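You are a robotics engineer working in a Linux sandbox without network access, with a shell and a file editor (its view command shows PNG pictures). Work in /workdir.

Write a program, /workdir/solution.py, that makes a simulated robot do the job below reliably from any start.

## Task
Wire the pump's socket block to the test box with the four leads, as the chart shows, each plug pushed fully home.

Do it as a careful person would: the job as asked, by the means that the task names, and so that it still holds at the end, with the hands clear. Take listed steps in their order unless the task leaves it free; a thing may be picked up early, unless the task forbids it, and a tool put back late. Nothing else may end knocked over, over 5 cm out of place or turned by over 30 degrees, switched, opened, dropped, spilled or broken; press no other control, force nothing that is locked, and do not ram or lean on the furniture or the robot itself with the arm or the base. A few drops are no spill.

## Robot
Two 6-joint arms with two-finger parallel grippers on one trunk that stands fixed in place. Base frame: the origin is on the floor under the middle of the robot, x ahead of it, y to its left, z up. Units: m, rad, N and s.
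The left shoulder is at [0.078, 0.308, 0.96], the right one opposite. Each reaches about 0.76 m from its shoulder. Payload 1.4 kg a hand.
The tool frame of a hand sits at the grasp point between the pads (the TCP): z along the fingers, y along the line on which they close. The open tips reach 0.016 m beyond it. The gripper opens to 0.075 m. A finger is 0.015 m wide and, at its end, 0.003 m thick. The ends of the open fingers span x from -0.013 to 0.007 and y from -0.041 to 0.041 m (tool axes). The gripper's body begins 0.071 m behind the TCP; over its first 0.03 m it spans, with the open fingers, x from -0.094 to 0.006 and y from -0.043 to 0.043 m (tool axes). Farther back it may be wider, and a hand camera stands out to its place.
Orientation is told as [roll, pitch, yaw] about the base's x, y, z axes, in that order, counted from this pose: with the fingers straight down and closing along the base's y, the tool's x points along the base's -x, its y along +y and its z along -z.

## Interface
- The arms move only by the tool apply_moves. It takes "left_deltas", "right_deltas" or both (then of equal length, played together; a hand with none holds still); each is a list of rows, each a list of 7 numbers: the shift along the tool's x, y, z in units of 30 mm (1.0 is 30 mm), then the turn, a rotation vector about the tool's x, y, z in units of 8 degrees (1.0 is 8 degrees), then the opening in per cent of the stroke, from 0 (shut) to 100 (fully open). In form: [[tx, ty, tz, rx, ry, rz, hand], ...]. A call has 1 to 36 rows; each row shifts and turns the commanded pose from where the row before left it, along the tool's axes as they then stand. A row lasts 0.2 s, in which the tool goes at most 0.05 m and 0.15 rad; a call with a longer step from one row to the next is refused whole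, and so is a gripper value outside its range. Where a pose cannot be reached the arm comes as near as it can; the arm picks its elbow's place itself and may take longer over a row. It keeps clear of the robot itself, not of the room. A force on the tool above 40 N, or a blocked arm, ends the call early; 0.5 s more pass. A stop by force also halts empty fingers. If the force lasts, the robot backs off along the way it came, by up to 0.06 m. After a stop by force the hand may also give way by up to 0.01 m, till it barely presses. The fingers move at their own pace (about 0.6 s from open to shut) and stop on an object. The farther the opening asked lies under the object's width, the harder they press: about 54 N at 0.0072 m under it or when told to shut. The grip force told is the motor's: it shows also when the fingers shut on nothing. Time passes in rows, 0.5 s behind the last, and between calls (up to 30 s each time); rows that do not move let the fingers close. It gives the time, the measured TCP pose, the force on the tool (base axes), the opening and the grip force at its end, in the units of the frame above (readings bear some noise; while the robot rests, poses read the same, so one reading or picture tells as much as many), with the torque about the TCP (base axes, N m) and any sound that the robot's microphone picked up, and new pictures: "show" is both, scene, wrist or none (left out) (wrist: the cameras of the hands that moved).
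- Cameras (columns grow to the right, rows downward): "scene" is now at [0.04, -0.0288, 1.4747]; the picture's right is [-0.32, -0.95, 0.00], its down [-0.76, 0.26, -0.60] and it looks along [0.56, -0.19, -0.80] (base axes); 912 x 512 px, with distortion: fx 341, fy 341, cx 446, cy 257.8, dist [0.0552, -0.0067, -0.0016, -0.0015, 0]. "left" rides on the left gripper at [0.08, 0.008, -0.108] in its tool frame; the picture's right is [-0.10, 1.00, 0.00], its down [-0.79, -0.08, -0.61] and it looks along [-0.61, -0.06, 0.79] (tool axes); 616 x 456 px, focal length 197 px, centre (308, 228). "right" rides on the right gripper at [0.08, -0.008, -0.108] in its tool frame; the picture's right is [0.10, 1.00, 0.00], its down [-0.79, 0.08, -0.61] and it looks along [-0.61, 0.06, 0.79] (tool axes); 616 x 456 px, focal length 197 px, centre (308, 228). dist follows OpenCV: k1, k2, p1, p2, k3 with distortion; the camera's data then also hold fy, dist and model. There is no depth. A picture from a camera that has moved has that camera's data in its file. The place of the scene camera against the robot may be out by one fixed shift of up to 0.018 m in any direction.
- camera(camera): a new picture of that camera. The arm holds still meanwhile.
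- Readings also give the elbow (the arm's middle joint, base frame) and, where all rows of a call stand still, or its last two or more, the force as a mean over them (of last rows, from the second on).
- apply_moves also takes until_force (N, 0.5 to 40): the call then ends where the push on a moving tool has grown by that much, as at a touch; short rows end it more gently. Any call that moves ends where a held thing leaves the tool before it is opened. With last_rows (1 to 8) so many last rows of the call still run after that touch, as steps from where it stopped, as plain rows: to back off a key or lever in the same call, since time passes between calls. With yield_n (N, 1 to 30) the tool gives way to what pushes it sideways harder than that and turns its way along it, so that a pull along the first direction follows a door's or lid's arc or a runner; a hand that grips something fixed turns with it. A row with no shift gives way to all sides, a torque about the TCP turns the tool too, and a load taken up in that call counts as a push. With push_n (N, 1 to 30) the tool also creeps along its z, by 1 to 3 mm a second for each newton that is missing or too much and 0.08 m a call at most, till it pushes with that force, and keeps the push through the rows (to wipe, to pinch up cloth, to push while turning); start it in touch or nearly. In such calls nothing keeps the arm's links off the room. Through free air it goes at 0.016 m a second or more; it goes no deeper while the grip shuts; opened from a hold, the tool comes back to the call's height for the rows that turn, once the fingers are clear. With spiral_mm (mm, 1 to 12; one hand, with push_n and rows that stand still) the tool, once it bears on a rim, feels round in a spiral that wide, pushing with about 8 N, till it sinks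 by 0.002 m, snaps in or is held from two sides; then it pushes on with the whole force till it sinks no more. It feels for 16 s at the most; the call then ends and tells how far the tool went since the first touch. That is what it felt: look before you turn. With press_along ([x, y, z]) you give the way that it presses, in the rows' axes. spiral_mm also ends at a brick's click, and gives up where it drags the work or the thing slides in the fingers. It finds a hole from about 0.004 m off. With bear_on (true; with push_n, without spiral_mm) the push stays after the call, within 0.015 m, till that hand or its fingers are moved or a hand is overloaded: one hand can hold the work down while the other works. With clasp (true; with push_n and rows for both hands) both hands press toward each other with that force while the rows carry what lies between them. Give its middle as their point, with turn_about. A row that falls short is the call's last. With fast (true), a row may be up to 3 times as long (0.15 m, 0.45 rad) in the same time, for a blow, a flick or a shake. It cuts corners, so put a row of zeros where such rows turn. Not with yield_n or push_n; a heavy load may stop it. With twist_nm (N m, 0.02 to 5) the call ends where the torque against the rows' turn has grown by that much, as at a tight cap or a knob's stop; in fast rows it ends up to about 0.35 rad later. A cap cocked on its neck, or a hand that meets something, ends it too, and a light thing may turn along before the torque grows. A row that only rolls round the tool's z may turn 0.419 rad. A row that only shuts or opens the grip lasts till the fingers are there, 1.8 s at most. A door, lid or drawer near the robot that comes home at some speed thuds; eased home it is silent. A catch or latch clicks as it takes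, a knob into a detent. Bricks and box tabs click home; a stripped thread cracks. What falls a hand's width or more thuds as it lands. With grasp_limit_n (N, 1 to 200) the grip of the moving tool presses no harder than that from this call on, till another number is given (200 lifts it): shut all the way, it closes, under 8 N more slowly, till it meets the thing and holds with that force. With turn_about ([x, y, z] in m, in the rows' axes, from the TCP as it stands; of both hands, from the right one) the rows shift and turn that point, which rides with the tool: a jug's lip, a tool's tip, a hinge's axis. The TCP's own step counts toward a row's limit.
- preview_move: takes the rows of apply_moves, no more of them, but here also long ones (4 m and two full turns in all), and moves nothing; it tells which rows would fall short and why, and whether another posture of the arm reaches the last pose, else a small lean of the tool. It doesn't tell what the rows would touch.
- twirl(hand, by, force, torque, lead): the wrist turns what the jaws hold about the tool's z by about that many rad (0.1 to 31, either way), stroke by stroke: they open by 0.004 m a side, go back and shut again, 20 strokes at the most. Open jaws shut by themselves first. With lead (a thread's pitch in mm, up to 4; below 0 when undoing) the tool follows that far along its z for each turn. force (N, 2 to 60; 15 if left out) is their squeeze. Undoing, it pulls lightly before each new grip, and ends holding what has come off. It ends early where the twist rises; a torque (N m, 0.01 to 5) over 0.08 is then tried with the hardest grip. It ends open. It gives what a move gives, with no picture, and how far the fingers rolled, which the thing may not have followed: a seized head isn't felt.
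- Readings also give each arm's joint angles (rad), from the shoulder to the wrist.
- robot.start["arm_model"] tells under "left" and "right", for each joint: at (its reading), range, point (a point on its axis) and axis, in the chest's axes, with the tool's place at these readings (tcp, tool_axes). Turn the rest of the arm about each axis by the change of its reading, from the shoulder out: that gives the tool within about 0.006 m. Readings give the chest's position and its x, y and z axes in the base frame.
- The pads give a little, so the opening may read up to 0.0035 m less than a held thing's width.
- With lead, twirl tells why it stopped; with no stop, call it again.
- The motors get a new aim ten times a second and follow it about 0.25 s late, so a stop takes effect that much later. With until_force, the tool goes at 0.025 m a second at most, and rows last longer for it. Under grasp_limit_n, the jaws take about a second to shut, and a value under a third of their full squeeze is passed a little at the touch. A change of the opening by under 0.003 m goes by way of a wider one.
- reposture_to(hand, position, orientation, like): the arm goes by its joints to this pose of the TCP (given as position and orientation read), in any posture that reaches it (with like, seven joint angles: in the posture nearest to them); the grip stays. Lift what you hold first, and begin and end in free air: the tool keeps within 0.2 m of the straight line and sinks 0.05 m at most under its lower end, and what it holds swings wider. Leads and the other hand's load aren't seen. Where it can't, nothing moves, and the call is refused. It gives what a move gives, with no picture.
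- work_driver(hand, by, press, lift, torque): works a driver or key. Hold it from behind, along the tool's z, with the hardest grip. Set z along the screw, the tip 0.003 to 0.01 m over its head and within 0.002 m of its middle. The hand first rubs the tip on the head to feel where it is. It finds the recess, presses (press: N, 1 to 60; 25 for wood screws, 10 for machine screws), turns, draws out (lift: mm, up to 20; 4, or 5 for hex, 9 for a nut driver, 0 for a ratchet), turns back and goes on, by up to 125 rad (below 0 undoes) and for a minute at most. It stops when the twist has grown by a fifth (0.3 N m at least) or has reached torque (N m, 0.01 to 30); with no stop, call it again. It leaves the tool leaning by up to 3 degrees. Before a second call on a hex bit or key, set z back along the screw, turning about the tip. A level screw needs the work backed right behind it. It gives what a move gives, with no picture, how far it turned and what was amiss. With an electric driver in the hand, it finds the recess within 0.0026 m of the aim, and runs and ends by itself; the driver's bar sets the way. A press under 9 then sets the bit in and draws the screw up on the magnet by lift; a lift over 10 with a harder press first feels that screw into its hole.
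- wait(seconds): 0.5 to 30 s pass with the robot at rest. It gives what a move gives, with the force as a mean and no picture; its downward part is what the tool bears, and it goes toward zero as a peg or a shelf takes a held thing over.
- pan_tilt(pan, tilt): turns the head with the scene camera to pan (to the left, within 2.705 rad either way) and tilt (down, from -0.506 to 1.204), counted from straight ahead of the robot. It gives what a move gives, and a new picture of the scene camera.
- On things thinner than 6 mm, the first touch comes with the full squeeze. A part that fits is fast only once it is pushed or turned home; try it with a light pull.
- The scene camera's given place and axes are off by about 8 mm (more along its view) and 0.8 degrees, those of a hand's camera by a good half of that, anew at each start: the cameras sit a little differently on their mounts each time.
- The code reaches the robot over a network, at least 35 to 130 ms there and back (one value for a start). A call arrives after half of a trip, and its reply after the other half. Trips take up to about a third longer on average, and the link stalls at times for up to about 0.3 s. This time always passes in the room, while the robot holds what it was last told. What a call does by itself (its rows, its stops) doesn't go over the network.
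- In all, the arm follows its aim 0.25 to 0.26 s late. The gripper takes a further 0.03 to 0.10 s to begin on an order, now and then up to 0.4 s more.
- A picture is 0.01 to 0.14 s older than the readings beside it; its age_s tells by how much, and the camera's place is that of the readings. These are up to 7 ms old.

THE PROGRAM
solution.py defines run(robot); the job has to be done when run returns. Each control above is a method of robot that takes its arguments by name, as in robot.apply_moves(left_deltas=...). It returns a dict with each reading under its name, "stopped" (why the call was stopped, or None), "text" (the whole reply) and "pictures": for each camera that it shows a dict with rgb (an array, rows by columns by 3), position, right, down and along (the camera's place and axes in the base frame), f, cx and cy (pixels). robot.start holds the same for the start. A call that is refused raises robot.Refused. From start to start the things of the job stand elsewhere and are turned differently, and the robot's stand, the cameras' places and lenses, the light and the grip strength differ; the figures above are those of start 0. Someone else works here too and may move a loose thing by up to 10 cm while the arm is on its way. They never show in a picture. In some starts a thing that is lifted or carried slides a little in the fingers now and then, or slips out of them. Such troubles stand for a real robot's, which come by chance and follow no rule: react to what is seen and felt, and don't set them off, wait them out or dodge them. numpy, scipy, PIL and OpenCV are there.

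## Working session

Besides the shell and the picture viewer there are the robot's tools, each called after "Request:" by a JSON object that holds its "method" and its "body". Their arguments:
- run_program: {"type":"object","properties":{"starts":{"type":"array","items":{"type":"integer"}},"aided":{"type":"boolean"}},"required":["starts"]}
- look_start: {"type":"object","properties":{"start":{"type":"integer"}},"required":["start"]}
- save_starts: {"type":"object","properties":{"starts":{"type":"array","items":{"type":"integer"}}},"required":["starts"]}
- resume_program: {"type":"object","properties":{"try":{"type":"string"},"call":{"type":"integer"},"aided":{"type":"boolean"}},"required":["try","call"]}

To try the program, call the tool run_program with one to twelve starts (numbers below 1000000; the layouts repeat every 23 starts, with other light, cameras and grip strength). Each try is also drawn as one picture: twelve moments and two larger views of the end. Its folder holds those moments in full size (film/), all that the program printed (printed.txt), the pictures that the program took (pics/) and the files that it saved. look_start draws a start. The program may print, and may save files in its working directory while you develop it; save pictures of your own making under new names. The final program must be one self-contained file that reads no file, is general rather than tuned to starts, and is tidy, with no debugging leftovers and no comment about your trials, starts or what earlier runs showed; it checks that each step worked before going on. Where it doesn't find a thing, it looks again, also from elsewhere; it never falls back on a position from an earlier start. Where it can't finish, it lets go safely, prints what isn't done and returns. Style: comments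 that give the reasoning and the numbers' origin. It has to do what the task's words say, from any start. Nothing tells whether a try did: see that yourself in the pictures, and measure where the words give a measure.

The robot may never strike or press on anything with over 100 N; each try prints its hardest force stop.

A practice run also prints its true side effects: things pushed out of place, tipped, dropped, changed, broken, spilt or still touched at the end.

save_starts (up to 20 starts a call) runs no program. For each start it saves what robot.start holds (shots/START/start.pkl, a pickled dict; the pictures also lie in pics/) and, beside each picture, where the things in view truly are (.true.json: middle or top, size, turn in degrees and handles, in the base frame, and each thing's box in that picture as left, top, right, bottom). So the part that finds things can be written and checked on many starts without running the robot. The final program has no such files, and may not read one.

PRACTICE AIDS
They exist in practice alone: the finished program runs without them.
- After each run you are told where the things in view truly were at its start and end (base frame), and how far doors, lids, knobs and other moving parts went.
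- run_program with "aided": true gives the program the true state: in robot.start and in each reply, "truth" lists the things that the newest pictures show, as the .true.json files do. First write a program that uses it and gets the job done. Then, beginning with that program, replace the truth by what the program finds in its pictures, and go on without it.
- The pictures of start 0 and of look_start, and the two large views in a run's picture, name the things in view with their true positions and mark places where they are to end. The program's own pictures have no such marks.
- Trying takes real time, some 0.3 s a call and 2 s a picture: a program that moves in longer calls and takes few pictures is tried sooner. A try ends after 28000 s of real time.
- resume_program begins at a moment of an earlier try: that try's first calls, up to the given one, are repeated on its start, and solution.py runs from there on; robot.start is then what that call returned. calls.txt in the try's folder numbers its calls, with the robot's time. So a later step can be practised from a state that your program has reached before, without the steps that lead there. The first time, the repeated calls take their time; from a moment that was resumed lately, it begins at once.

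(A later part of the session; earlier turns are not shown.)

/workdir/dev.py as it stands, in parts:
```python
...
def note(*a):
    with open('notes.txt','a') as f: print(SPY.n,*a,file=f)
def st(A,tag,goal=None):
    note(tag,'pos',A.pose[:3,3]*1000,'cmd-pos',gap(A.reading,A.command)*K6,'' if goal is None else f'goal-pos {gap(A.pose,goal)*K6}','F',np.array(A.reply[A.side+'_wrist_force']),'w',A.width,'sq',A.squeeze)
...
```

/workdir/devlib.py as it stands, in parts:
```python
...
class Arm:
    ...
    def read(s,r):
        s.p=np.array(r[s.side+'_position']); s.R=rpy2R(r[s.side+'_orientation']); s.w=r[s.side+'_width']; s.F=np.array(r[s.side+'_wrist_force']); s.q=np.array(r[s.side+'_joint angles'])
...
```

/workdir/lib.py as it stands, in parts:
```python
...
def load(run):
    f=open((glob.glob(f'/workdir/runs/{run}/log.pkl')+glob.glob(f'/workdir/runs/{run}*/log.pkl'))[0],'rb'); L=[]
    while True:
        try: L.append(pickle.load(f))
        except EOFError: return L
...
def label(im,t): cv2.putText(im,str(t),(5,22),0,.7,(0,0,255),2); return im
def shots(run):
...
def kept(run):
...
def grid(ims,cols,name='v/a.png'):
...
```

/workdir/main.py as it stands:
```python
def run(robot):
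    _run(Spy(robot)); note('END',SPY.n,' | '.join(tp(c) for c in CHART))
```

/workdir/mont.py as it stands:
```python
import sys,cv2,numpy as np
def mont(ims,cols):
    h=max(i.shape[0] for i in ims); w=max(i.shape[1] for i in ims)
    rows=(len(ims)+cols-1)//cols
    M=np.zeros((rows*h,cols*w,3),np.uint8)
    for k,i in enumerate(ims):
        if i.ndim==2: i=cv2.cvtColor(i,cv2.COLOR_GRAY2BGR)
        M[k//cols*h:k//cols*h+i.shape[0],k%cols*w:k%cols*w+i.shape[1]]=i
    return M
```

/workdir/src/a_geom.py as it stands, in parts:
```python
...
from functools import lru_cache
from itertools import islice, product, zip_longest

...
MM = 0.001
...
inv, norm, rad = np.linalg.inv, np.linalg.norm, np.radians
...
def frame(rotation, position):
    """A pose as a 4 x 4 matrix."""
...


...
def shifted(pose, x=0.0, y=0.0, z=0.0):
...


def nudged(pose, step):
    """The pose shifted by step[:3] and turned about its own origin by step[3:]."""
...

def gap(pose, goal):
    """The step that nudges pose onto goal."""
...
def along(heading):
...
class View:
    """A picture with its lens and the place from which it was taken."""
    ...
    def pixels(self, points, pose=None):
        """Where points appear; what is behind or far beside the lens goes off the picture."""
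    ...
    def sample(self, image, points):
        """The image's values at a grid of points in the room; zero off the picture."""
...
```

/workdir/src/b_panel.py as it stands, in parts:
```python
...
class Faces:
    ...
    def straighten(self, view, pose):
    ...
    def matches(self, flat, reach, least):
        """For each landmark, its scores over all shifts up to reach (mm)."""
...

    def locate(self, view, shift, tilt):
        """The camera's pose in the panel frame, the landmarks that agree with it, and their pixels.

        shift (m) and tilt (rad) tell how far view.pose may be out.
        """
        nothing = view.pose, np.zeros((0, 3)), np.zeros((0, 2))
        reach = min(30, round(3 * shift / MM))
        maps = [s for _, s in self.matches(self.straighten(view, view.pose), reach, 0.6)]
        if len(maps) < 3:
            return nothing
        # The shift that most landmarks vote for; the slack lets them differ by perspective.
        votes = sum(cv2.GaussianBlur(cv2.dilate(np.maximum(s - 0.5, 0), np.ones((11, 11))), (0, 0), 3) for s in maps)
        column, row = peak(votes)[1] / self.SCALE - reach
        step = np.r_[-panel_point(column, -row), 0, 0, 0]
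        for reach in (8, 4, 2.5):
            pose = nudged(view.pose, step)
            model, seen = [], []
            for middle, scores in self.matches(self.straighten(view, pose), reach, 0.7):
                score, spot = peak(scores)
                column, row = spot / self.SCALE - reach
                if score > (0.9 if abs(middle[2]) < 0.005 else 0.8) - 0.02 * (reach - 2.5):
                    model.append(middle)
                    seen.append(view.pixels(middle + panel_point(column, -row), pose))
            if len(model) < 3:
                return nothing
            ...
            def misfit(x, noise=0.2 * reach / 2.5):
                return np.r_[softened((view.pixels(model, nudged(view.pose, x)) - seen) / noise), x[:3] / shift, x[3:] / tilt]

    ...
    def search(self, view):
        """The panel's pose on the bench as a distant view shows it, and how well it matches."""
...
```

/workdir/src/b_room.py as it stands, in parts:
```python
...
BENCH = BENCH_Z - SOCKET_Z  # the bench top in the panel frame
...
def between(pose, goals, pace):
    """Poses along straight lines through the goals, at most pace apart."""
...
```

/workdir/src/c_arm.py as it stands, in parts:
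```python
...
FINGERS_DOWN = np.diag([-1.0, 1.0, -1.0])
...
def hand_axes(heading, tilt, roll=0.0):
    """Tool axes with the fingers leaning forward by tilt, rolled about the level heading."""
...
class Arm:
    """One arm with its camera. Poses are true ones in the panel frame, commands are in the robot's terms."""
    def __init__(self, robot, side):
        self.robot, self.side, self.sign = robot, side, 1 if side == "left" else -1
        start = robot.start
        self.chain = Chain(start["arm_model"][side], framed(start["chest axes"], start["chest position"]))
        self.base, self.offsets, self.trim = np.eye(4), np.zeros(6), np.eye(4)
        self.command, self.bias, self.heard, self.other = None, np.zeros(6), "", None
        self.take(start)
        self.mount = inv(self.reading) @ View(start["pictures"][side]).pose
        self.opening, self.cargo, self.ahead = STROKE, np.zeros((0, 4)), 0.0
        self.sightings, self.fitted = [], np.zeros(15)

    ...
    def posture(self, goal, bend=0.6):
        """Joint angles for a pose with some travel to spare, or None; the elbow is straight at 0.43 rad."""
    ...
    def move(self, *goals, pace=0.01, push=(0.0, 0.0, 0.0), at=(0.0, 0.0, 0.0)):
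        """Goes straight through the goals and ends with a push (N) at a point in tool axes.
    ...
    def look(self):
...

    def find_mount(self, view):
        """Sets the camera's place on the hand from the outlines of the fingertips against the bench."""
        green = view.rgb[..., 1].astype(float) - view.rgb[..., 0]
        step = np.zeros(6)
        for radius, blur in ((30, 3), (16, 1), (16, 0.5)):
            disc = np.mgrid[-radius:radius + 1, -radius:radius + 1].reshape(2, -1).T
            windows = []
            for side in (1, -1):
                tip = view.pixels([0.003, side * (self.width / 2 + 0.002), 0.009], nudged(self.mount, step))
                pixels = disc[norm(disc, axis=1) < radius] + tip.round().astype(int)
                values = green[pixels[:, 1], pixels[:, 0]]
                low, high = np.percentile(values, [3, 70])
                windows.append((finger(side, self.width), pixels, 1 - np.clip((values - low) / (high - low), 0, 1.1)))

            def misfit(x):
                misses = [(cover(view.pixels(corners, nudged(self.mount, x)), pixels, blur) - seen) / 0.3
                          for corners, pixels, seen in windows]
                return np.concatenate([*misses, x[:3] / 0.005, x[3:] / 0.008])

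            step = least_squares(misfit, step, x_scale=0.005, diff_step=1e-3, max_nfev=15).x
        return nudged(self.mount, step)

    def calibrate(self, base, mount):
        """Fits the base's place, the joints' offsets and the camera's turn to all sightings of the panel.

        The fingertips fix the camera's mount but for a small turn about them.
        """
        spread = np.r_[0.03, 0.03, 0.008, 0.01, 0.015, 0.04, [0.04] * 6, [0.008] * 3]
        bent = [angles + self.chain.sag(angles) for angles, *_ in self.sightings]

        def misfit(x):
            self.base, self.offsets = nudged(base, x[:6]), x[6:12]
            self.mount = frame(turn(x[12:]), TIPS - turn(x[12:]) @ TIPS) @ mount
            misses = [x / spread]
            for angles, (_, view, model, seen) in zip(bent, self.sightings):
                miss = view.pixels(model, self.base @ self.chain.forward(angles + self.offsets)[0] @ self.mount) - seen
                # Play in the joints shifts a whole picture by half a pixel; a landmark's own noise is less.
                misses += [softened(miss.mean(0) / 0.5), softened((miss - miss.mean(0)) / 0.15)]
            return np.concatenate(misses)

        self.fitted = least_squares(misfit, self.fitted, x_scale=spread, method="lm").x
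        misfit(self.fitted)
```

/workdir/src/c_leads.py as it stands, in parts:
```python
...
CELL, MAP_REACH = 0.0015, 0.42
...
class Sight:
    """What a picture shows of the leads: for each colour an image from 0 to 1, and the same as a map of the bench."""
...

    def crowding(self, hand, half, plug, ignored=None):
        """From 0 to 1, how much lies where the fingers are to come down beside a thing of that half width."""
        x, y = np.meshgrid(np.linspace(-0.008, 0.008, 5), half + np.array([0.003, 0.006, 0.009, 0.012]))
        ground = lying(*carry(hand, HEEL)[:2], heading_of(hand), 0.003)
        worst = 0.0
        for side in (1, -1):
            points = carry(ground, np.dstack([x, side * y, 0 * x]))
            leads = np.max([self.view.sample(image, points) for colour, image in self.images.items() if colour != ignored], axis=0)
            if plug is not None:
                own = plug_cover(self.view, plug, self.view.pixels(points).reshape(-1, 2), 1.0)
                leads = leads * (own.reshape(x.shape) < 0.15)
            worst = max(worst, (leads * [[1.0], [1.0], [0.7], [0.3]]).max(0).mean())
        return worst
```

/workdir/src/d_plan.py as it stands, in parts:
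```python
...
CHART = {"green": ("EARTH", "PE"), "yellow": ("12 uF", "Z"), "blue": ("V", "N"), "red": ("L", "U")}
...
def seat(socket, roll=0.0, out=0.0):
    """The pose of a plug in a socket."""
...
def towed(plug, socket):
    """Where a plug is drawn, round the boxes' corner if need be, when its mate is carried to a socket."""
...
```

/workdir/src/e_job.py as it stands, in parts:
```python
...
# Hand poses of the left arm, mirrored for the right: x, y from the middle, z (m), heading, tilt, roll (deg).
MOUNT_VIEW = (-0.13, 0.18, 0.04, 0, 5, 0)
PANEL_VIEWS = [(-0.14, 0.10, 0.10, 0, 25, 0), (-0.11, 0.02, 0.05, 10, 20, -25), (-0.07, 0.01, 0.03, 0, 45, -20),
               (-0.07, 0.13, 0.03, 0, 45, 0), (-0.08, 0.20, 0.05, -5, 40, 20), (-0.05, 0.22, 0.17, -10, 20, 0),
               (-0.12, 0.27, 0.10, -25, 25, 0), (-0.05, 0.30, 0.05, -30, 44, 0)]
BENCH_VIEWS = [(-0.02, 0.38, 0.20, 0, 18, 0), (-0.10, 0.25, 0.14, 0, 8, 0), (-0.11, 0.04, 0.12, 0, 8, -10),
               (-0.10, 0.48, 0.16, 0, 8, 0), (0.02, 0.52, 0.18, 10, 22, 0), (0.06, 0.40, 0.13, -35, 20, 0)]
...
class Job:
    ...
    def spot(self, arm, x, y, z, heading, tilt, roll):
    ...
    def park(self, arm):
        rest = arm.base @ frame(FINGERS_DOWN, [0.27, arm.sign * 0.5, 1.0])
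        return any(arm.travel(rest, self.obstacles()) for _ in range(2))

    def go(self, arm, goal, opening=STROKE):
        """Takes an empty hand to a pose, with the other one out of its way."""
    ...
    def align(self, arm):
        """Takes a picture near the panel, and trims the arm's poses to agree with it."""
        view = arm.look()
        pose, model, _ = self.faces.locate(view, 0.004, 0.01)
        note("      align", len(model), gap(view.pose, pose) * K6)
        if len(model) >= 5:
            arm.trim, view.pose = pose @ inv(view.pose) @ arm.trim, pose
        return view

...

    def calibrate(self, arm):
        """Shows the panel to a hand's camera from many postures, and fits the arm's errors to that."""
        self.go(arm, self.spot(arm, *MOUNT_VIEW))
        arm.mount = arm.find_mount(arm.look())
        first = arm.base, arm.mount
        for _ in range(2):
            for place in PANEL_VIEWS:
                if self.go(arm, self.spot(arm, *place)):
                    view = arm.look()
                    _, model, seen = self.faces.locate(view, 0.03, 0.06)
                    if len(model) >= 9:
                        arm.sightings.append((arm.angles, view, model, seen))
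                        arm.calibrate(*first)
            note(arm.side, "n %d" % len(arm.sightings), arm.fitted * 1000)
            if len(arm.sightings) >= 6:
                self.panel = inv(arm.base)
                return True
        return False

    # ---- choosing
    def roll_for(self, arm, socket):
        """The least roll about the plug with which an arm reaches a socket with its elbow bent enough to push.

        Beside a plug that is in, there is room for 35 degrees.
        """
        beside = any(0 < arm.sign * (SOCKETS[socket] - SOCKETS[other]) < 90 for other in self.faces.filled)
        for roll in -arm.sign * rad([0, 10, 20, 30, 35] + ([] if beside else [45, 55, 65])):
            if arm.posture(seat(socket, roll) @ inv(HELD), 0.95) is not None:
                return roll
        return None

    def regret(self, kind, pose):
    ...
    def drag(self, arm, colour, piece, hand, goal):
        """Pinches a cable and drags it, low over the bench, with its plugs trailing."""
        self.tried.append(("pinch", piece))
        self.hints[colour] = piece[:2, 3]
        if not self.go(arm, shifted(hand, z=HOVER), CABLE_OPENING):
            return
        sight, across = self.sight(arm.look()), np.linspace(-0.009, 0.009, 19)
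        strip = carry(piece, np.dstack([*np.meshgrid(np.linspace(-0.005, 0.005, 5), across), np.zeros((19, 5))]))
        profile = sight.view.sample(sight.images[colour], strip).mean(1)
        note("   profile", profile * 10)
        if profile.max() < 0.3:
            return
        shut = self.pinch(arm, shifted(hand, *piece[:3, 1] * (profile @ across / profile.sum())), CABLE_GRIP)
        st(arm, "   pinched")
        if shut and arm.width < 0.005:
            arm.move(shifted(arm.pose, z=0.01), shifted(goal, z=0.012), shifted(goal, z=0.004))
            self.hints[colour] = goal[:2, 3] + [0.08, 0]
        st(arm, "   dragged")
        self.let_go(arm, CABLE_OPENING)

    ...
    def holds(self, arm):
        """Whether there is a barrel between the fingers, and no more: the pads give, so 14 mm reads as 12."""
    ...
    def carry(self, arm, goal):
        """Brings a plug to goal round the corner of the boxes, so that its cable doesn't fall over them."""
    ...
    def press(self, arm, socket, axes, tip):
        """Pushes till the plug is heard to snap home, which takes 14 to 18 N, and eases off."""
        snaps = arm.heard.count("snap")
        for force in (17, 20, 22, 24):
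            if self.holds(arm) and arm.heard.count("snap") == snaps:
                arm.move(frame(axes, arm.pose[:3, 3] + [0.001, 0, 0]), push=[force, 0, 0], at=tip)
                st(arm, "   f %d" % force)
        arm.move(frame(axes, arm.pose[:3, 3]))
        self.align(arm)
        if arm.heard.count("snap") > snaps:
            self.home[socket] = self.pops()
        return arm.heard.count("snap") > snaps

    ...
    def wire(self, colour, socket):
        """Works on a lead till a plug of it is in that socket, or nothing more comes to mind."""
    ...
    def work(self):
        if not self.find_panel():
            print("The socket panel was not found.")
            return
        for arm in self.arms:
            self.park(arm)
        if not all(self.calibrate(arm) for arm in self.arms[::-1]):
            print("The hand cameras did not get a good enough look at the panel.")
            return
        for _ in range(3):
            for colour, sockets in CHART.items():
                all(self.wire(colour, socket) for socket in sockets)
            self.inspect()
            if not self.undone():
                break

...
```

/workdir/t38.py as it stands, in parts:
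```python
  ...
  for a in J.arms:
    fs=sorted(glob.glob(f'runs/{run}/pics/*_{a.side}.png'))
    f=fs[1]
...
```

View /workdir/v/a.png

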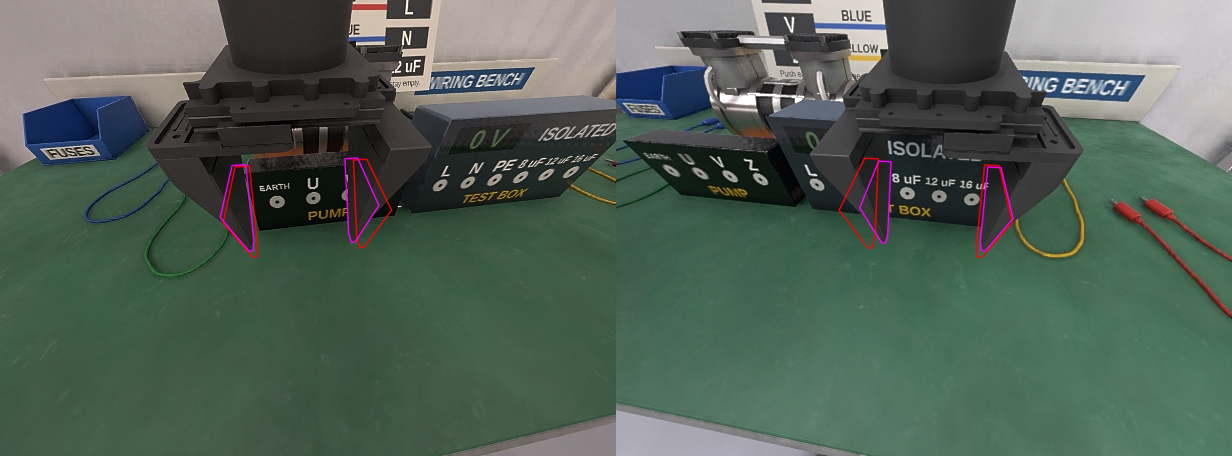

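```bash
cd /workdir; cat t30.py; ls shots | tr '\n' ' '; cat > t39.py <<'E'
from lib import *
for s in range(23):
    f=glob.glob(f'shots/{s}/**/*scene*.true.json',recursive=True)
    if not f: print(s,'none'); continue
    T={}
    for g in glob.glob(f'shots/{s}/**/*.true.json',recursive=True):
        d=json.load(open(g)); d=d if isinstance(d,list) else d.get('things',d)
        for t in d:
            if 'lead' in t['name']: T[t['name'].split()[0]]=t['top_z']
    print(s,T)
E
python3 t39.py
```

```text
from lib import *
P=pickle.load(open('v/panels.pkl','rb'))
for s in range(23):
    t=json.load(open(glob.glob(f'shots/{s}/pics/*scene.true.json')[0]))
    t=t if isinstance(t,list) else t['things']
    p=P[s][0] if isinstance(P[s],tuple) else P[s]
    o=np.array([.491,p[1,3],.785]); out=[]
    for c in ('blue','green','yellow','red'):
        for x in t:
            if x['name']==c+' plug':
                h=rad(x['yaw']+90); q=np.array(x['centre'])-o-.008*along(h)
                out.append('%s(%3.0f,%4.0f h%3.0f)'%(c[0],q[0]*1000,q[1]*1000,np.degrees(h)))
    print('%2d y0 %3.0f'%(s,o[1]*1000),' '.join(out))
print([ (x['name'],x.get('centre'),x.get('size')) for x in t if 'plug' not in x['name']])
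0 1 10 11 12 13 14 15 16 17 18 19 2 20 21 22 23 24 25 26 27 28 29 3 30 31 32 33 34 35 36 37 38 39 4 5 6 7 8 9 0 {'green': 0.747, 'red': 0.747, 'blue': 0.747, 'yellow': 0.747}
1 {'green': 0.747, 'red': 0.747, 'blue': 0.747, 'yellow': 0.747}
2 {'green': 0.747, 'red': 0.747, 'blue': 0.747, 'yellow': 0.747}
3 {'green': 0.747, 'red': 0.747, 'blue': 0.747, 'yellow': 0.747}
4 {'green': 0.748, 'red': 0.747, 'blue': 0.747, 'yellow': 0.747}
5 {'green': 0.747, 'red': 0.747, 'blue': 0.747, 'yellow': 0.747}
6 {'green': 0.747, 'red': 0.747, 'blue': 0.747, 'yellow': 0.747}
7 {'green': 0.747, 'red': 0.747, 'blue': 0.747, 'yellow': 0.747}
8 {'green': 0.747, 'red': 0.747, 'blue': 0.747, 'yellow': 0.747}
9 {'green': 0.747, 'red': 0.747, 'blue': 0.747, 'yellow': 0.747}
10 {'green': 0.747, 'red': 0.747, 'blue': 0.747, 'yellow': 0.747}
11 {'green': 0.747, 'red': 0.747, 'blue': 0.747, 'yellow': 0.747}
12 {'green': 0.747, 'red': 0.751, 'blue': 0.748, 'yellow': 0.747}
13 {'green': 0.747, 'red': 0.747, 'blue': 0.747, 'yellow': 0.747}
14 {'green': 0.747, 'red': 0.747, 'blue': 0.747, 'yellow': 0.747}
15 {'green': 0.747, 'red': 0.747, 'blue': 0.747, 'yellow': 0.747}
16 {'green': 0.747, 'red': 0.747, 'blue': 0.747, 'yellow': 0.747}
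17 {'green': 0.76, 'red': 0.747, 'blue': 0.749, 'yellow': 0.747}
18 {'green': 0.747, 'red': 0.747, 'blue': 0.755, 'yellow': 0.747}
19 {'green': 0.747, 'red': 0.747, 'blue': 0.747, 'yellow': 0.747}
20 {'green': 0.747, 'red': 0.747, 'blue': 0.747, 'yellow': 0.747}
21 {'green': 0.747, 'red': 0.747, 'blue': 0.747, 'yellow': 0.747}
22 {'green': 0.747, 'red': 0.747, 'blue': 0.747, 'yellow': 0.747}
```

```bash
cd /workdir; cat > t40.py <<'E'
from lib import *
P=pickle.load(open('v/panels.pkl','rb'))
ims=[]
for s in range(23):
    f=glob.glob(f'shots/{s}/pics/*scene.png')[0]; d=json.load(open(f[:-3]+'json')); d['rgb']=cv2.imread(f)
    v=View(d); p=P[s][0] if isinstance(P[s],tuple) else P[s]
    r,c=np.indices((230,470)); g=np.dstack([.33-r*.0024,.36-c*.0024,np.full(r.shape,BENCH)])
    ims.append(label(v.sample(d['rgb'],carry(p,g)),s))
grid(ims,4)
E
python3 t40.py
```

```text
(no output)
```

View /workdir/v/a.png

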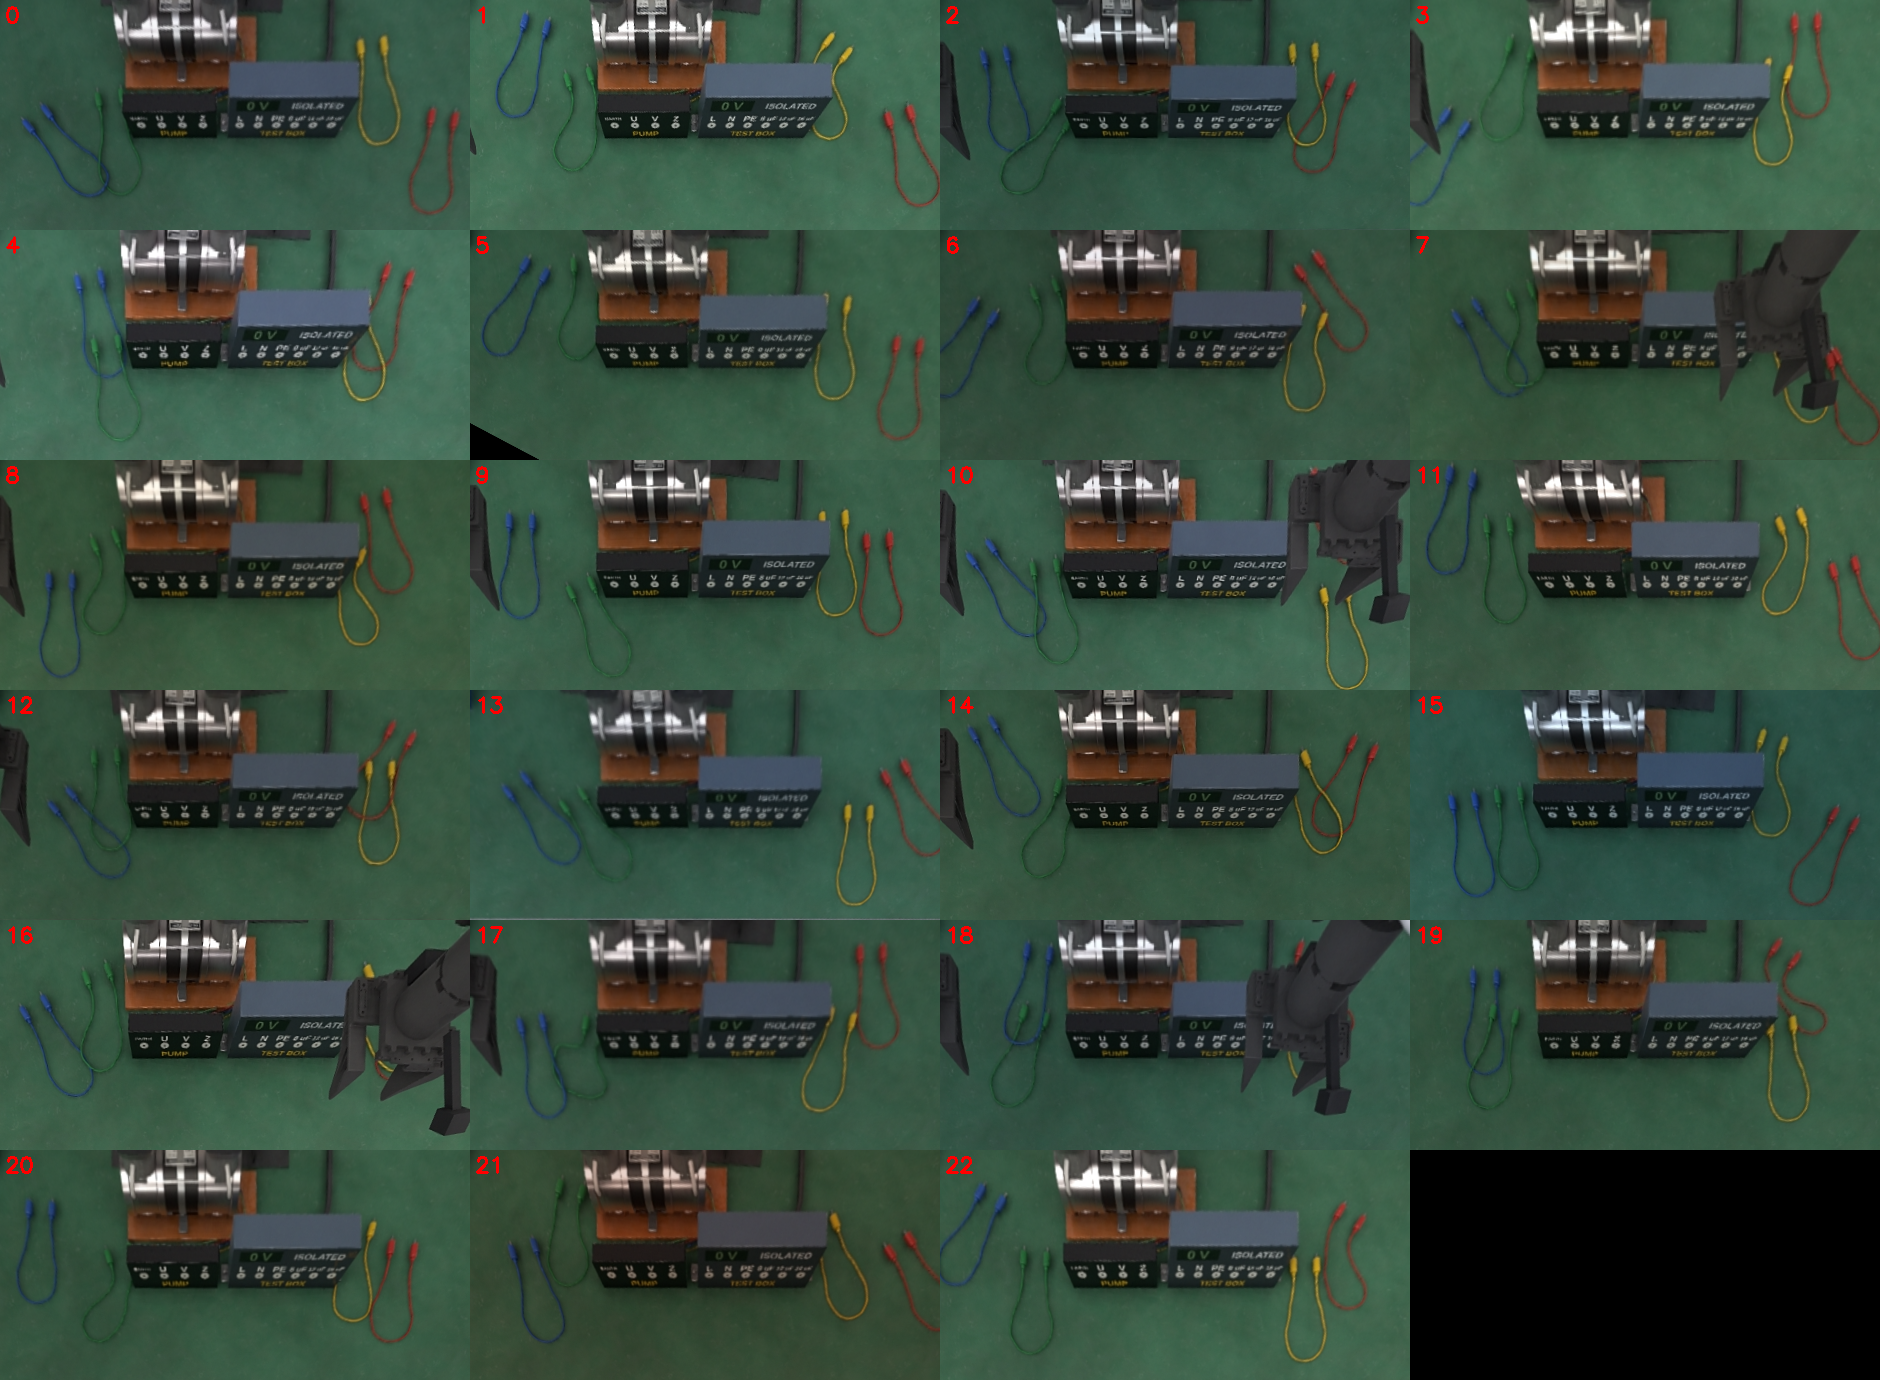

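```bash
cd /workdir
cat > t41.py <<'E'
from lib import *
import re
for run in ['021_start0','021_start2','021_start5','021_start18','021_start19']:
    L=load(run); N=open(f'runs/{run}/notes.txt').read().split('\n')
    out=[]
    for l in N:
        m=re.match(r'(\d+)\s+f (\d+)',l)
        if m:
            i=int(m[1]); n,kw,r=L[i]; rows=np.array(list(kw.values())[0]); side=list(kw)[0].split('_')[0]
            b=re.search(r'stopped in row (\d+)',r['text']); 
            xs=[t['centre'][0] for t in r['truth'] if 'plug' in t['name'] and abs(t['centre'][2]-.785)<.005 and abs(t['centre'][1]-r[side+'_position'][1])<.025]
            out.append('%s f%s n%d %s%s x%s'%(side[0],m[2],len(rows),'B'+b[1] if b else '',' SNAP' if 'snap' in r['text'] else '',[int(round(x*1000)) for x in xs]))
    print(run,' | '.join(out))
E
python3 t41.py
```

```text
021_start0 l f17 n5 B5 x[478] | l f20 n10 B10 SNAP x[483] | l f17 n3  x[478] | l f20 n2  SNAP x[483] | r f17 n5 B5 x[478] | r f20 n11 B11 SNAP x[483] | r f17 n4  x[479] | r f20 n2  SNAP x[483] | l f17 n4  x[479] | l f20 n2  SNAP x[483] | l f17 n4  SNAP x[483] | r f17 n4  SNAP x[483] | r f17 n4  x[479] | r f20 n2  SNAP x[483]
021_start2 l f17 n5 B5 x[478] | l f20 n10 B10 SNAP x[483] | l f17 n3  SNAP x[483] | r f17 n5 B5 x[477] | r f20 n11 B11 x[479] | r f22 n12 B12 SNAP x[483] | r f17 n4  x[478] | r f20 n2  SNAP x[483] | l f17 n4  x[478] | l f20 n2  SNAP x[483] | l f17 n4  SNAP x[483] | r f17 n4  x[479] | r f20 n2  SNAP x[483] | r f17 n4 B4 SNAP x[483]
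021_start5 l f17 n5  x[479] | l f20 n2 B2 SNAP x[483] | l f17 n3  SNAP x[483] | r f17 n5 B5 x[478] | r f20 n11 B11 SNAP x[483] | r f17 n4  SNAP x[483] | l f17 n4  SNAP x[483] | l f17 n3  SNAP x[483] | r f17 n4  SNAP x[483] | r f17 n4  SNAP x[483]
021_start18 l f17 n5  x[478] | l f20 n2 B2 SNAP x[483] | l f17 n3  SNAP x[483] | r f17 n5 B5 x[477] | r f20 n11 B11 SNAP x[481] | r f17 n4  x[478] | r f20 n2  SNAP x[483] | r f17 n4  SNAP x[482] | r f17 n4  SNAP x[483] | l f17 n4  SNAP x[483] | l f17 n4  SNAP x[483]
021_start19 l f17 n4  SNAP x[483] | l f17 n4 B4 x[478] | l f20 n8 B8 SNAP x[483] | r f17 n5 B5 x[476] | r f20 n11 B11 x[479] | r f22 n12 B12 SNAP x[483] | r f17 n5  x[478] | r f20 n2 B2 SNAP x[483] | l f17 n4  SNAP x[483] | l f17 n3  x[478] | l f20 n2  SNAP x[483] | r f17 n5 B5 x[479] | r f20 n10 B10 SNAP x[483] | r f17 n4  x[481] | r f20 n2  SNAP x[483]
```

```bash
cd /workdir; cp -r src src_021; python3 - <<'E'
import re
def sub(f,a,b):
    s=open(f).read(); assert s.count(a)==1,(f,a,s.count(a)); open(f,'w').write(s.replace(a,b))
f='src/b_panel.py'
sub(f,'''    def locate(self, view, shift, tilt):
        """The camera's pose in the panel frame, the landmarks that agree with it, and their pixels.

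        shift (m) and tilt (rad) tell how far view.pose may be out.
        """
        nothing = view.pose, np.zeros((0, 3)), np.zeros((0, 2))
        reach = min(30, round(3 * shift / MM))
        maps = [s for _, s in self.matches(self.straighten(view, view.pose), reach, 0.6)]''','''    def locate(self, view, guess, shift, tilt):
        """The camera's pose in the panel frame, the landmarks that agree with it, and their pixels.

        shift (m) and tilt (rad) tell how far the guessed pose may be out.
        """
        nothing = guess, np.zeros((0, 3)), np.zeros((0, 2))
        reach = min(30, round(3 * shift / MM))
        maps = [s for _, s in self.matches(self.straighten(view, guess), reach, 0.6)]''')
sub(f,"            pose = nudged(view.pose, step)\n            model","            pose = nudged(guess, step)\n            model")
sub(f,"nudged(view.pose, x)","nudged(guess, x)")
sub(f,"        pose = nudged(view.pose, step)\n        agree","        pose = nudged(guess, step)\n        agree")
f='src/c_leads.py'
sub(f,'''    def crowding(self''','''    def covering(self, colour, other):
        """How much of a lead another one hides where they cross, less the reverse, in mm^2."""
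        rows, columns = np.indices((21, 21)) - 10
        passing = []
        for chart in self.maps[colour], self.maps[other]:
            rays = []  # in each direction, how much cable there is from 7 to 15 mm away
            for x, y, _ in along(rad(np.arange(0, 360, 15))):
                ray = np.float32((rows * x + columns * y > 4.5) & (np.hypot(rows, columns) < 10) & (np.abs(columns * x - rows * y) < 0.8))
                rays.append(cv2.filter2D(chart, -1, ray / ray.sum()))
            passing.append(np.max([np.minimum(rays, np.roll(rays, half, 0)).max(0) for half in (11, 12)], axis=0))
        crossing = np.minimum(*passing) > 0.4
        return (self.maps[other] - self.maps[colour])[crossing].sum() * (CELL / MM) ** 2

    def crowding(self''')
f='src/e_job.py'
sub(f,"MOUNT_VIEW = (-0.13, 0.18, 0.04, 0, 5, 0)","MOUNT_VIEW = (-0.13, 0.08, 0.04, 0, 5, 0)  # shows the fingertips against the bare bench")
sub(f,"frame(FINGERS_DOWN, [0.27, arm.sign * 0.5, 1.0])","frame(hand_axes(0, rad(15)), [0.30, arm.sign * 0.5, 1.0])")
sub(f,"self.faces.locate(view, 0.004, 0.01)","self.faces.locate(view, view.pose, 0.004, 0.01)")
s=open(f).read()
a=s.index('    def calibrate(self, arm):'); b=s.index('    # ---- choosing')
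s=s[:a]+'''    def calibrate(self, arm):
        """Shows the panel to a hand's camera from many postures, and fits the arm's errors to that."""
        base, mount = inv(self.panel), arm.mount
        arm.base = base
        for _ in range(2):
            for place in PANEL_VIEWS:
                # The head's camera may misjudge the distance by 4 cm, so the near views wait for a far one.
                if (arm.sightings or place[0] < -0.1) and self.go(arm, self.spot(arm, *place)):
                    view = arm.look()
                    for nearer in (0.0, 0.025, -0.025, 0.05, -0.05):
                        _, model, seen = self.faces.locate(view, shifted(view.pose, x=nearer), 0.03, 0.06)
                        if len(model) >= 9:
                            arm.sightings.append((arm.angles, view, model, seen))
                            arm.calibrate(base, mount)
                            break
            if len(arm.sightings) >= 6 and self.go(arm, self.spot(arm, *MOUNT_VIEW)):
                arm.calibrate(base, arm.find_mount(arm.look(), mount))
                note(arm.side, "n %d" % len(arm.sightings), arm.fitted * 1000, gap(mount, arm.mount) * K6)
                self.panel = inv(arm.base)
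                return True
        return False

    def find_covered(self, arm):
        """The leads on an arm's side that should wait, as a later one lies on them and would be hooked and towed."""
        if not self.go(arm, self.spot(arm, *BENCH_VIEWS[0])):
            return set()
        sight = self.sight(arm.look())
        note("covering", ["%s-%s %.0f" % (colour, later, sight.covering(colour, later)) for colour, later in combinations(CHART, 2)])
        return {colour for colour, later in combinations(CHART, 2) if sight.covering(colour, later) > 10}

'''+s[b:]
open(f,'w').write(s)
sub(f,'''        if not all(self.calibrate(arm) for arm in self.arms[::-1]):
            print("The hand cameras did not get a good enough look at the panel.")
            return
        for _ in range(3):
            for colour, sockets in CHART.items():
                all(self.wire(colour, socket) for socket in sockets)
''','''        covered = set()
        for arm in self.arms[::-1]:
            if not self.calibrate(arm):
                print(f"The {arm.side} hand's camera did not get a good enough look at the panel.")
                return
            covered |= self.find_covered(arm)
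        for _ in range(3):
            for colour in sorted(CHART, key=lambda colour: colour in covered):
                all(self.wire(colour, socket) for socket in CHART[colour])
''')
sub(f,'''        """Pushes till the plug is heard to snap home, which takes 14 to 18 N, and eases off."""
        snaps = arm.heard.count("snap")
        for force in (17, 20, 22, 24):
            if self.holds(arm) and arm.heard.count("snap") == snaps:
                arm.move(frame(axes, arm.pose[:3, 3] + [0.001, 0, 0]), push=[force, 0, 0], at=tip)
                st(arm, "   f %d" % force)
''','''        """Pushes till the plug is heard to snap in, which takes 14 to 20 N, once more for its last 2 mm, and eases off."""
        snaps = arm.heard.count("snap")
        for force in (17, 20, 22, 24, 24):
            caught = arm.heard.count("snap") > snaps
            if self.holds(arm):
                arm.move(frame(axes, arm.pose[:3, 3] + [0.001, 0, 0]), push=[20 if caught else force, 0, 0], at=tip)
                st(arm, "   f %d" % force)
            if caught:
                break
''')
sub(f,'''            arm.move(shifted(arm.pose, z=0.01), shifted(goal, z=0.012), shifted(goal, z=0.004))
            self.hints[colour] = goal[:2, 3] + [0.08, 0]
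''','''            for pose in between(shifted(arm.pose, z=0.012), [shifted(goal, z=0.012)], 0.04):
                # The arm gives 15 mm under some 6 N: then the cable is caught, and more could pull a plug out.
                if not arm.move(shifted(arm.pose, z=pose[2, 3] - arm.pose[2, 3]), pose) or norm(gap(arm.pose, pose)[:3]) > 0.015:
                    note("   SNAG")
                    break
            arm.move(shifted(arm.pose, z=goal[2, 3] + 0.004 - arm.pose[2, 3]))
            self.hints[colour] = arm.pose[:2, 3] + [0.08, 0]
''')
f='src/c_arm.py'
s=open(f).read()
a=s.index('    def find_mount(self, view):'); b=s.index('    def calibrate(self, base, mount):')
s=s[:a]+s[a:b].replace('self.mount','mount').replace('find_mount(self, view)','find_mount(self, view, mount)').replace("Sets the camera's place on the hand from","The camera's place on the hand, corrected by")+s[b:]
open(f,'w').write(s)
sub('src/a_geom.py','import islice, product','import combinations, islice, product')
E
cat > t42.py <<'E'
from lib import *
import itertools
rows=[]
for run in ['021_start0','021_start2','021_start5','021_start18','021_start19','020_start1','020_start3','020_start6','020_start16']:
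    seen=set()
    for n,tag,side,v,pose,filled,truth in kept(run):
        if tag.split()[0] in('survey','choose') and tag.split()[1] in('green','yellow') and not any(c==tag.split()[1] for c in filled.values()):
            S=Sight(v,[seat(s) for s in filled]); t=time.time()
            p=('green','blue') if side=='left' else ('yellow','red')
            print(run,n,side,pp if 0 else (pose[:3,3]*1000).round(),p,'%.0f'%S.covering(*p),'%.2fs'%(time.time()-t))
for d in sorted(glob.glob('runs/014_*')):
    for side,tag,v,pose,w,truth,ib in shots(d[5:]):
        if pose[2,3]>.12:
            S=Sight(v,[]); p=('green','blue') if side=='left' else ('yellow','red')
            print(d,side,tag,(pose[:3,3]*1000).round(),p,'%.0f'%S.covering(*p))
E
python3 t42.py
```

```text
021_start0 63 left [ 61. 196. 129.] ('green', 'blue') 8 0.91s
021_start0 78 left [-21. 176. 200.] ('green', 'blue') -21 0.91s
021_start0 170 right [ -19. -585.  199.] ('yellow', 'red') 0 0.92s
021_start2 63 left [ 59. 195. 130.] ('green', 'blue') -1 0.92s
021_start2 78 left [-101.   44.  141.] ('green', 'blue') 0 0.90s
021_start2 166 right [ -18. -584.  200.] ('yellow', 'red') 2 0.89s
021_start5 63 left [ 61. 195. 131.] ('green', 'blue') 0 0.91s
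021_start5 79 left [-20. 178. 200.] ('green', 'blue') 0 0.90s
021_start5 211 right [ -19. -585.  199.] ('yellow', 'red') 0 0.87s
021_start18 63 left [ 60. 195. 131.] ('green', 'blue') 47 0.91s
021_start18 66 left [-19. 178. 200.] ('green', 'blue') 28 0.85s
021_start18 69 left [ 24. 316. 180.] ('green', 'blue') 128 0.88s
021_start18 180 right [ -19. -585.  201.] ('yellow', 'red') 0 0.89s
021_start18 195 right [-101. -683.  161.] ('yellow', 'red') 0 0.90s
021_start18 210 right [-101. -685.  161.] ('yellow', 'red') 0 0.91s
021_start19 63 left [ 61. 196. 129.] ('green', 'blue') -14 0.89s
021_start19 162 right [ -14. -590.  201.] ('yellow', 'red') 0 0.88s
020_start1 61 left [-18. 177. 202.] ('green', 'blue') 0 1.00s
020_start1 131 right [ -19. -584.  199.] ('yellow', 'red') 0 0.92s
020_start1 144 right [ -20. -582.  202.] ('yellow', 'red') 0 0.96s
020_start3 63 left [-19. 177. 201.] ('green', 'blue') 0 0.94s
020_start3 77 left [-19. 172. 202.] ('green', 'blue') 0 0.91s
020_start3 92 left [-20. 174. 202.] ('green', 'blue') 0 0.92s
020_start3 186 right [ -18. -585.  200.] ('yellow', 'red') 0 0.91s
020_start6 61 left [-19. 175. 200.] ('green', 'blue') 0 0.98s
020_start6 133 right [ -15. -579.  203.] ('yellow', 'red') 0 0.89s
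020_start16 61 left [-19. 177. 198.] ('green', 'blue') 0 1.01s
020_start16 76 left [ 20. 315. 181.] ('green', 'blue') -43 0.94s
020_start16 367 right [-100. -459.  143.] ('yellow', 'red') -42 0.94s
runs/014_start14 left survey [ -2. 175. 200.] ('green', 'blue') 0
runs/014_start14 left survey [-50. 170. 165.] ('green', 'blue') 0
runs/014_start14 left survey [-121.   -3.  161.] ('green', 'blue') 0
runs/014_start14 right survey [  -2. -573.  200.] ('yellow', 'red') -84
runs/014_start14 right survey [-119. -399.  160.] ('yellow', 'red') -48
runs/014_start2 left survey [  0. 176. 200.] ('green', 'blue') 0
runs/014_start2 left survey [-50. 170. 165.] ('green', 'blue') 0
runs/014_start2 left survey [-122.   -7.  159.] ('green', 'blue') 0
runs/014_start2 right survey [   0. -571.  201.] ('yellow', 'red') 18
runs/014_start2 right survey [-120. -397.  158.] ('yellow', 'red') 0
runs/014_start33 left survey [ -1. 172. 199.] ('green', 'blue') -20
runs/014_start33 left survey [-46. 170. 199.] ('green', 'blue') -12
runs/014_start33 left survey [-48. 171. 200.] ('green', 'blue') -17
runs/014_start33 left hover [-48. 180. 200.] ('green', 'blue') -12
runs/014_start33 left hover [-48. 178. 201.] ('green', 'blue') -11
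runs/014_start33 left hover [-48. 180. 201.] ('green', 'blue') -15
runs/014_start33 right survey [  -2. -571.  198.] ('yellow', 'red') 0
runs/014_start33 right survey [-120. -400.  159.] ('yellow', 'red') 0
runs/014_start4 left survey [ -1. 172. 198.] ('green', 'blue') -21
runs/014_start4 left survey [-53. 169. 158.] ('green', 'blue') -16
runs/014_start4 left survey [-121.   -1.  162.] ('green', 'blue') -6
runs/014_start4 right survey [  -1. -575.  199.] ('yellow', 'red') -49
runs/014_start4 right survey [-116. -401.  159.] ('yellow', 'red') -40
runs/014_start7 left survey [ -1. 174. 201.] ('green', 'blue') -6
runs/014_start7 left survey [-51. 169. 161.] ('green', 'blue') -4
runs/014_start7 left survey [-122.   -5.  156.] ('green', 'blue') -12
runs/014_start7 right survey [  -0. -570.  200.] ('yellow', 'red') 0
runs/014_start7 right survey [-119. -399.  159.] ('yellow', 'red') 0
runs/014_start8 left survey [ -1. 173. 198.] ('green', 'blue') 0
runs/014_start8 left survey [-45. 172. 198.] ('green', 'blue') 0
runs/014_start8 left survey [-47. 173. 199.] ('green', 'blue') 0
runs/014_start8 left hover [-44. 179. 203.] ('green', 'blue') 0
runs/014_start8 left hover [-44. 179. 202.] ('green', 'blue') 0
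runs/014_start8 left hover [-44. 180. 202.] ('green', 'blue') 0
runs/014_start8 right survey [   0. -572.  199.] ('yellow', 'red') 0
runs/014_start8 right survey [-119. -398.  160.] ('yellow', 'red') 0
```

```bash
cd /workdir; python3 - <<'E'
def sub(f,a,b):
    s=open(f).read(); assert s.count(a)==1,(f,a,s.count(a)); open(f,'w').write(s.replace(a,b))
f='src/c_leads.py'
s=open(f).read()
a=s.index('    def covering(self'); b=s.index('    def crowding(self')
s=s[:a]+'''    def passing(self, colour):
        """Where on the maps a cable passes, also where it is hidden: it shows within 7 to 15 mm on two opposite sides."""
        rows, columns = np.indices((21, 21)) - 10
        rays = []
        for x, y, _ in along(rad(np.arange(0, 360, 15))):
            ray = (rows * x + columns * y > 4.5) & (np.hypot(rows, columns) < 10) & (np.abs(columns * x - rows * y) < 0.8)
            rays.append(cv2.filter2D(self.maps[colour], -1, np.float32(ray / ray.sum())) > 0.4)
        return (np.array(rays) & (np.roll(rays, 11, 0) | np.roll(rays, 12, 0))).any(0)

    def covering(self, colour, other):
        """How much of a lead another one hides where they cross, less the reverse, in mm^2. A crossing makes about 23."""
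        return (self.maps[other] - self.maps[colour])[self.passing(colour) & self.passing(other)].sum() * (CELL / MM) ** 2

'''+s[b:]
open(f,'w').write(s)
sub('src/e_job.py','later) > 10}','later) > 15}')
E
python3 t42.py | grep -v ' 0 0\.\| 0$' | head -14; ./build.sh main.py; python3 t36.py 021_start1 2>&1 | head -2; cat > t43.py <<'E'
from lib import *
import lib,re; exec(open("dev.py").read(),lib.__dict__); from lib import *; Job.sight=lib._sight
L=load('021_start1')
class R: start=L[0][2]
J=Job(R)
for y0 in (.02,.13,.24):
  J.panel=frame(np.eye(3),[.495,y0,.785])
  for a in J.arms:
    a.base=inv(J.panel)
    rest=a.base @ frame(hand_axes(0, rad(15)), [0.30, a.sign * 0.5, 1.0])
    print(y0,a.side,a.posture(rest),[a.posture(J.spot(a,*p)) is not None for p in [MOUNT_VIEW]+PANEL_VIEWS+BENCH_VIEWS], a.posture(J.spot(a,*MOUNT_VIEW)))
E
python3 t43.py
```

```text
021_start0 63 left [ 61. 196. 129.] ('green', 'blue') 8 0.82s
021_start0 78 left [-21. 176. 200.] ('green', 'blue') -21 0.80s
021_start2 63 left [ 59. 195. 130.] ('green', 'blue') -1 0.72s
021_start2 166 right [ -18. -584.  200.] ('yellow', 'red') 2 0.81s
021_start18 63 left [ 60. 195. 131.] ('green', 'blue') 47 0.72s
021_start18 66 left [-19. 178. 200.] ('green', 'blue') 28 0.78s
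021_start18 69 left [ 24. 316. 180.] ('green', 'blue') 128 0.78s
021_start19 63 left [ 61. 196. 129.] ('green', 'blue') -14 0.75s
020_start16 76 left [ 20. 315. 181.] ('green', 'blue') -43 0.70s
020_start16 367 right [-100. -459.  143.] ('yellow', 'red') -42 0.70s
runs/014_start14 right survey [  -2. -573.  200.] ('yellow', 'red') -84
runs/014_start14 right survey [-119. -399.  160.] ('yellow', 'red') -48
runs/014_start2 right survey [   0. -571.  201.] ('yellow', 'red') 18
runs/014_start33 left survey [ -1. 172. 199.] ('green', 'blue') -20
match 0.86
(-50,-507,49 h30) [-0.5  0.4  2.   0.2  0.9 -0.8] panel [0.5 0.1 0.8]
0.02 left [-0.7  0.1  1.6  1.2  1.4 -0.7] [False, True, True, True, True, True, True, True, True, True, True, False, True, True, True] None
0.02 right [-0.7  0.1  1.6  1.2  1.4 -0.7] [True, True, True, True, True, True, True, True, True, False, True, True, False, False, False] [0.1 0.4 2.  0.7 1.6 0.1]
0.13 left [-0.7  0.1  1.6  1.2  1.4 -0.7] [True, True, True, True, True, True, True, True, True, True, True, True, True, True, True] [0.7 0.8 1.4 0.9 1.6 0.7]
0.13 right [-0.7  0.1  1.6  1.2  1.4 -0.7] [True, True, True, True, True, True, True, True, True, True, True, True, True, False, False] [0.4 0.5 1.9 0.7 1.6 0.4]
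0.24 left [-0.7  0.1  1.6  1.2  1.4 -0.7] [True, True, True, True, True, True, True, True, True, True, True, True, True, False, True] [0.5 0.5 1.8 0.8 1.6 0.5]
0.24 right [-0.7  0.1  1.6  1.2  1.4 -0.7] [True, True, True, True, True, True, True, True, True, True, True, True, True, True, True] [0.7 0.7 1.5 0.9 1.6 0.6]
```

```bash
cd /workdir; python3 - <<'E'
def sub(f,a,b):
    s=open(f).read(); assert s.count(a)==1,(f,a,s.count(a)); open(f,'w').write(s.replace(a,b))
sub('src/e_job.py',"MOUNT_VIEW = (-0.13, 0.08, 0.04, 0, 5, 0)","MOUNT_VIEW = (-0.15, 0.14, 0.04, 0, 8, 0)")
E
python3 t43.py; cat > t44.py <<'E'
from lib import *
import lib,re,inspect,textwrap
src=open('src/c_arm.py').read(); a=src.index('    def find_mount'); b=src.index('    def calibrate')
exec(textwrap.dedent(src[a:b]).replace('view.rgb[..., 1].astype(float) - view.rgb[..., 0]','np.ptp(view.rgb, axis=2).astype(float)'))
for run in ['021_start0','021_start2','021_start5','021_start18','021_start19','021_start4','021_start6']:
  L=load(run)
  class R: start=L[0][2]
  for side in('left','right'):
    a=Arm(R,side); fs=sorted(glob.glob(f'runs/{run}/pics/*_{a.side}.png'))
    if len(fs)<3: continue
    f=fs[1]; d=json.load(open(f[:-3]+'json')); d['rgb']=cv2.imread(f)[...,::-1].copy()
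    v=View(d); print(run,side,gap(a.mount,a.find_mount(v,a.mount))[:3]*1000,gap(a.mount,find_mount(a,v,a.mount))[:3]*1000)
E
python3 t44.py
```

```text
0.02 left [-0.7  0.1  1.6  1.2  1.4 -0.7] [True, True, True, True, True, True, True, True, True, True, True, False, True, True, True] [0.8 0.8 1.3 1.  1.7 0.8]
0.02 right [-0.7  0.1  1.6  1.2  1.4 -0.7] [True, True, True, True, True, True, True, True, True, False, True, True, False, False, False] [-0.1  0.3  2.2  0.6  1.6 -0.1]
0.13 left [-0.7  0.1  1.6  1.2  1.4 -0.7] [True, True, True, True, True, True, True, True, True, True, True, True, True, True, True] [0.7 0.5 1.8 0.7 1.7 0.7]
0.13 right [-0.7  0.1  1.6  1.2  1.4 -0.7] [True, True, True, True, True, True, True, True, True, True, True, True, True, False, False] [0.3 0.3 2.1 0.6 1.6 0.3]
0.24 left [-0.7  0.1  1.6  1.2  1.4 -0.7] [True, True, True, True, True, True, True, True, True, True, True, True, True, False, True] [0.4 0.3 2.  0.6 1.6 0.4]
0.24 right [-0.7  0.1  1.6  1.2  1.4 -0.7] [True, True, True, True, True, True, True, True, True, True, True, True, True, True, True] [0.6 0.4 1.9 0.7 1.6 0.6]
021_start0 left [ 8.46  3.49 -5.43] [ 8.29  3.41 -5.94]
021_start0 right [-1.51  0.34  3.44] [-1.66  0.48  2.95]
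021_start2 left [ 5.54  1.98 -1.34] [ 5.38  1.87 -1.8 ]
021_start2 right [5.24 1.22 1.78] [5.17 1.26 1.59]
021_start5 left [-0.73  1.79  2.78] [-0.77  1.68  2.66]
021_start5 right [ 0.88  1.55 -2.99] [ 3.13 -1.76 -1.35]
021_start18 left [ 5.37  3.26 -1.29] [ 5.38  3.26 -1.29]
021_start18 right [-4.53 -1.93  4.37] [-4.55 -1.89  4.22]
021_start19 left [2.4  2.09 7.91] [2.31 1.97 7.57]
021_start19 right [ 9.07 -1.92  1.19] [ 9.06 -1.92  1.19]
021_start4 right [11.31 -7.75  1.32] [10.03 -4.54 -2.13]
021_start6 right [ 7.1   3.47 -6.14] [ 5.62  3.18 -7.36]
```

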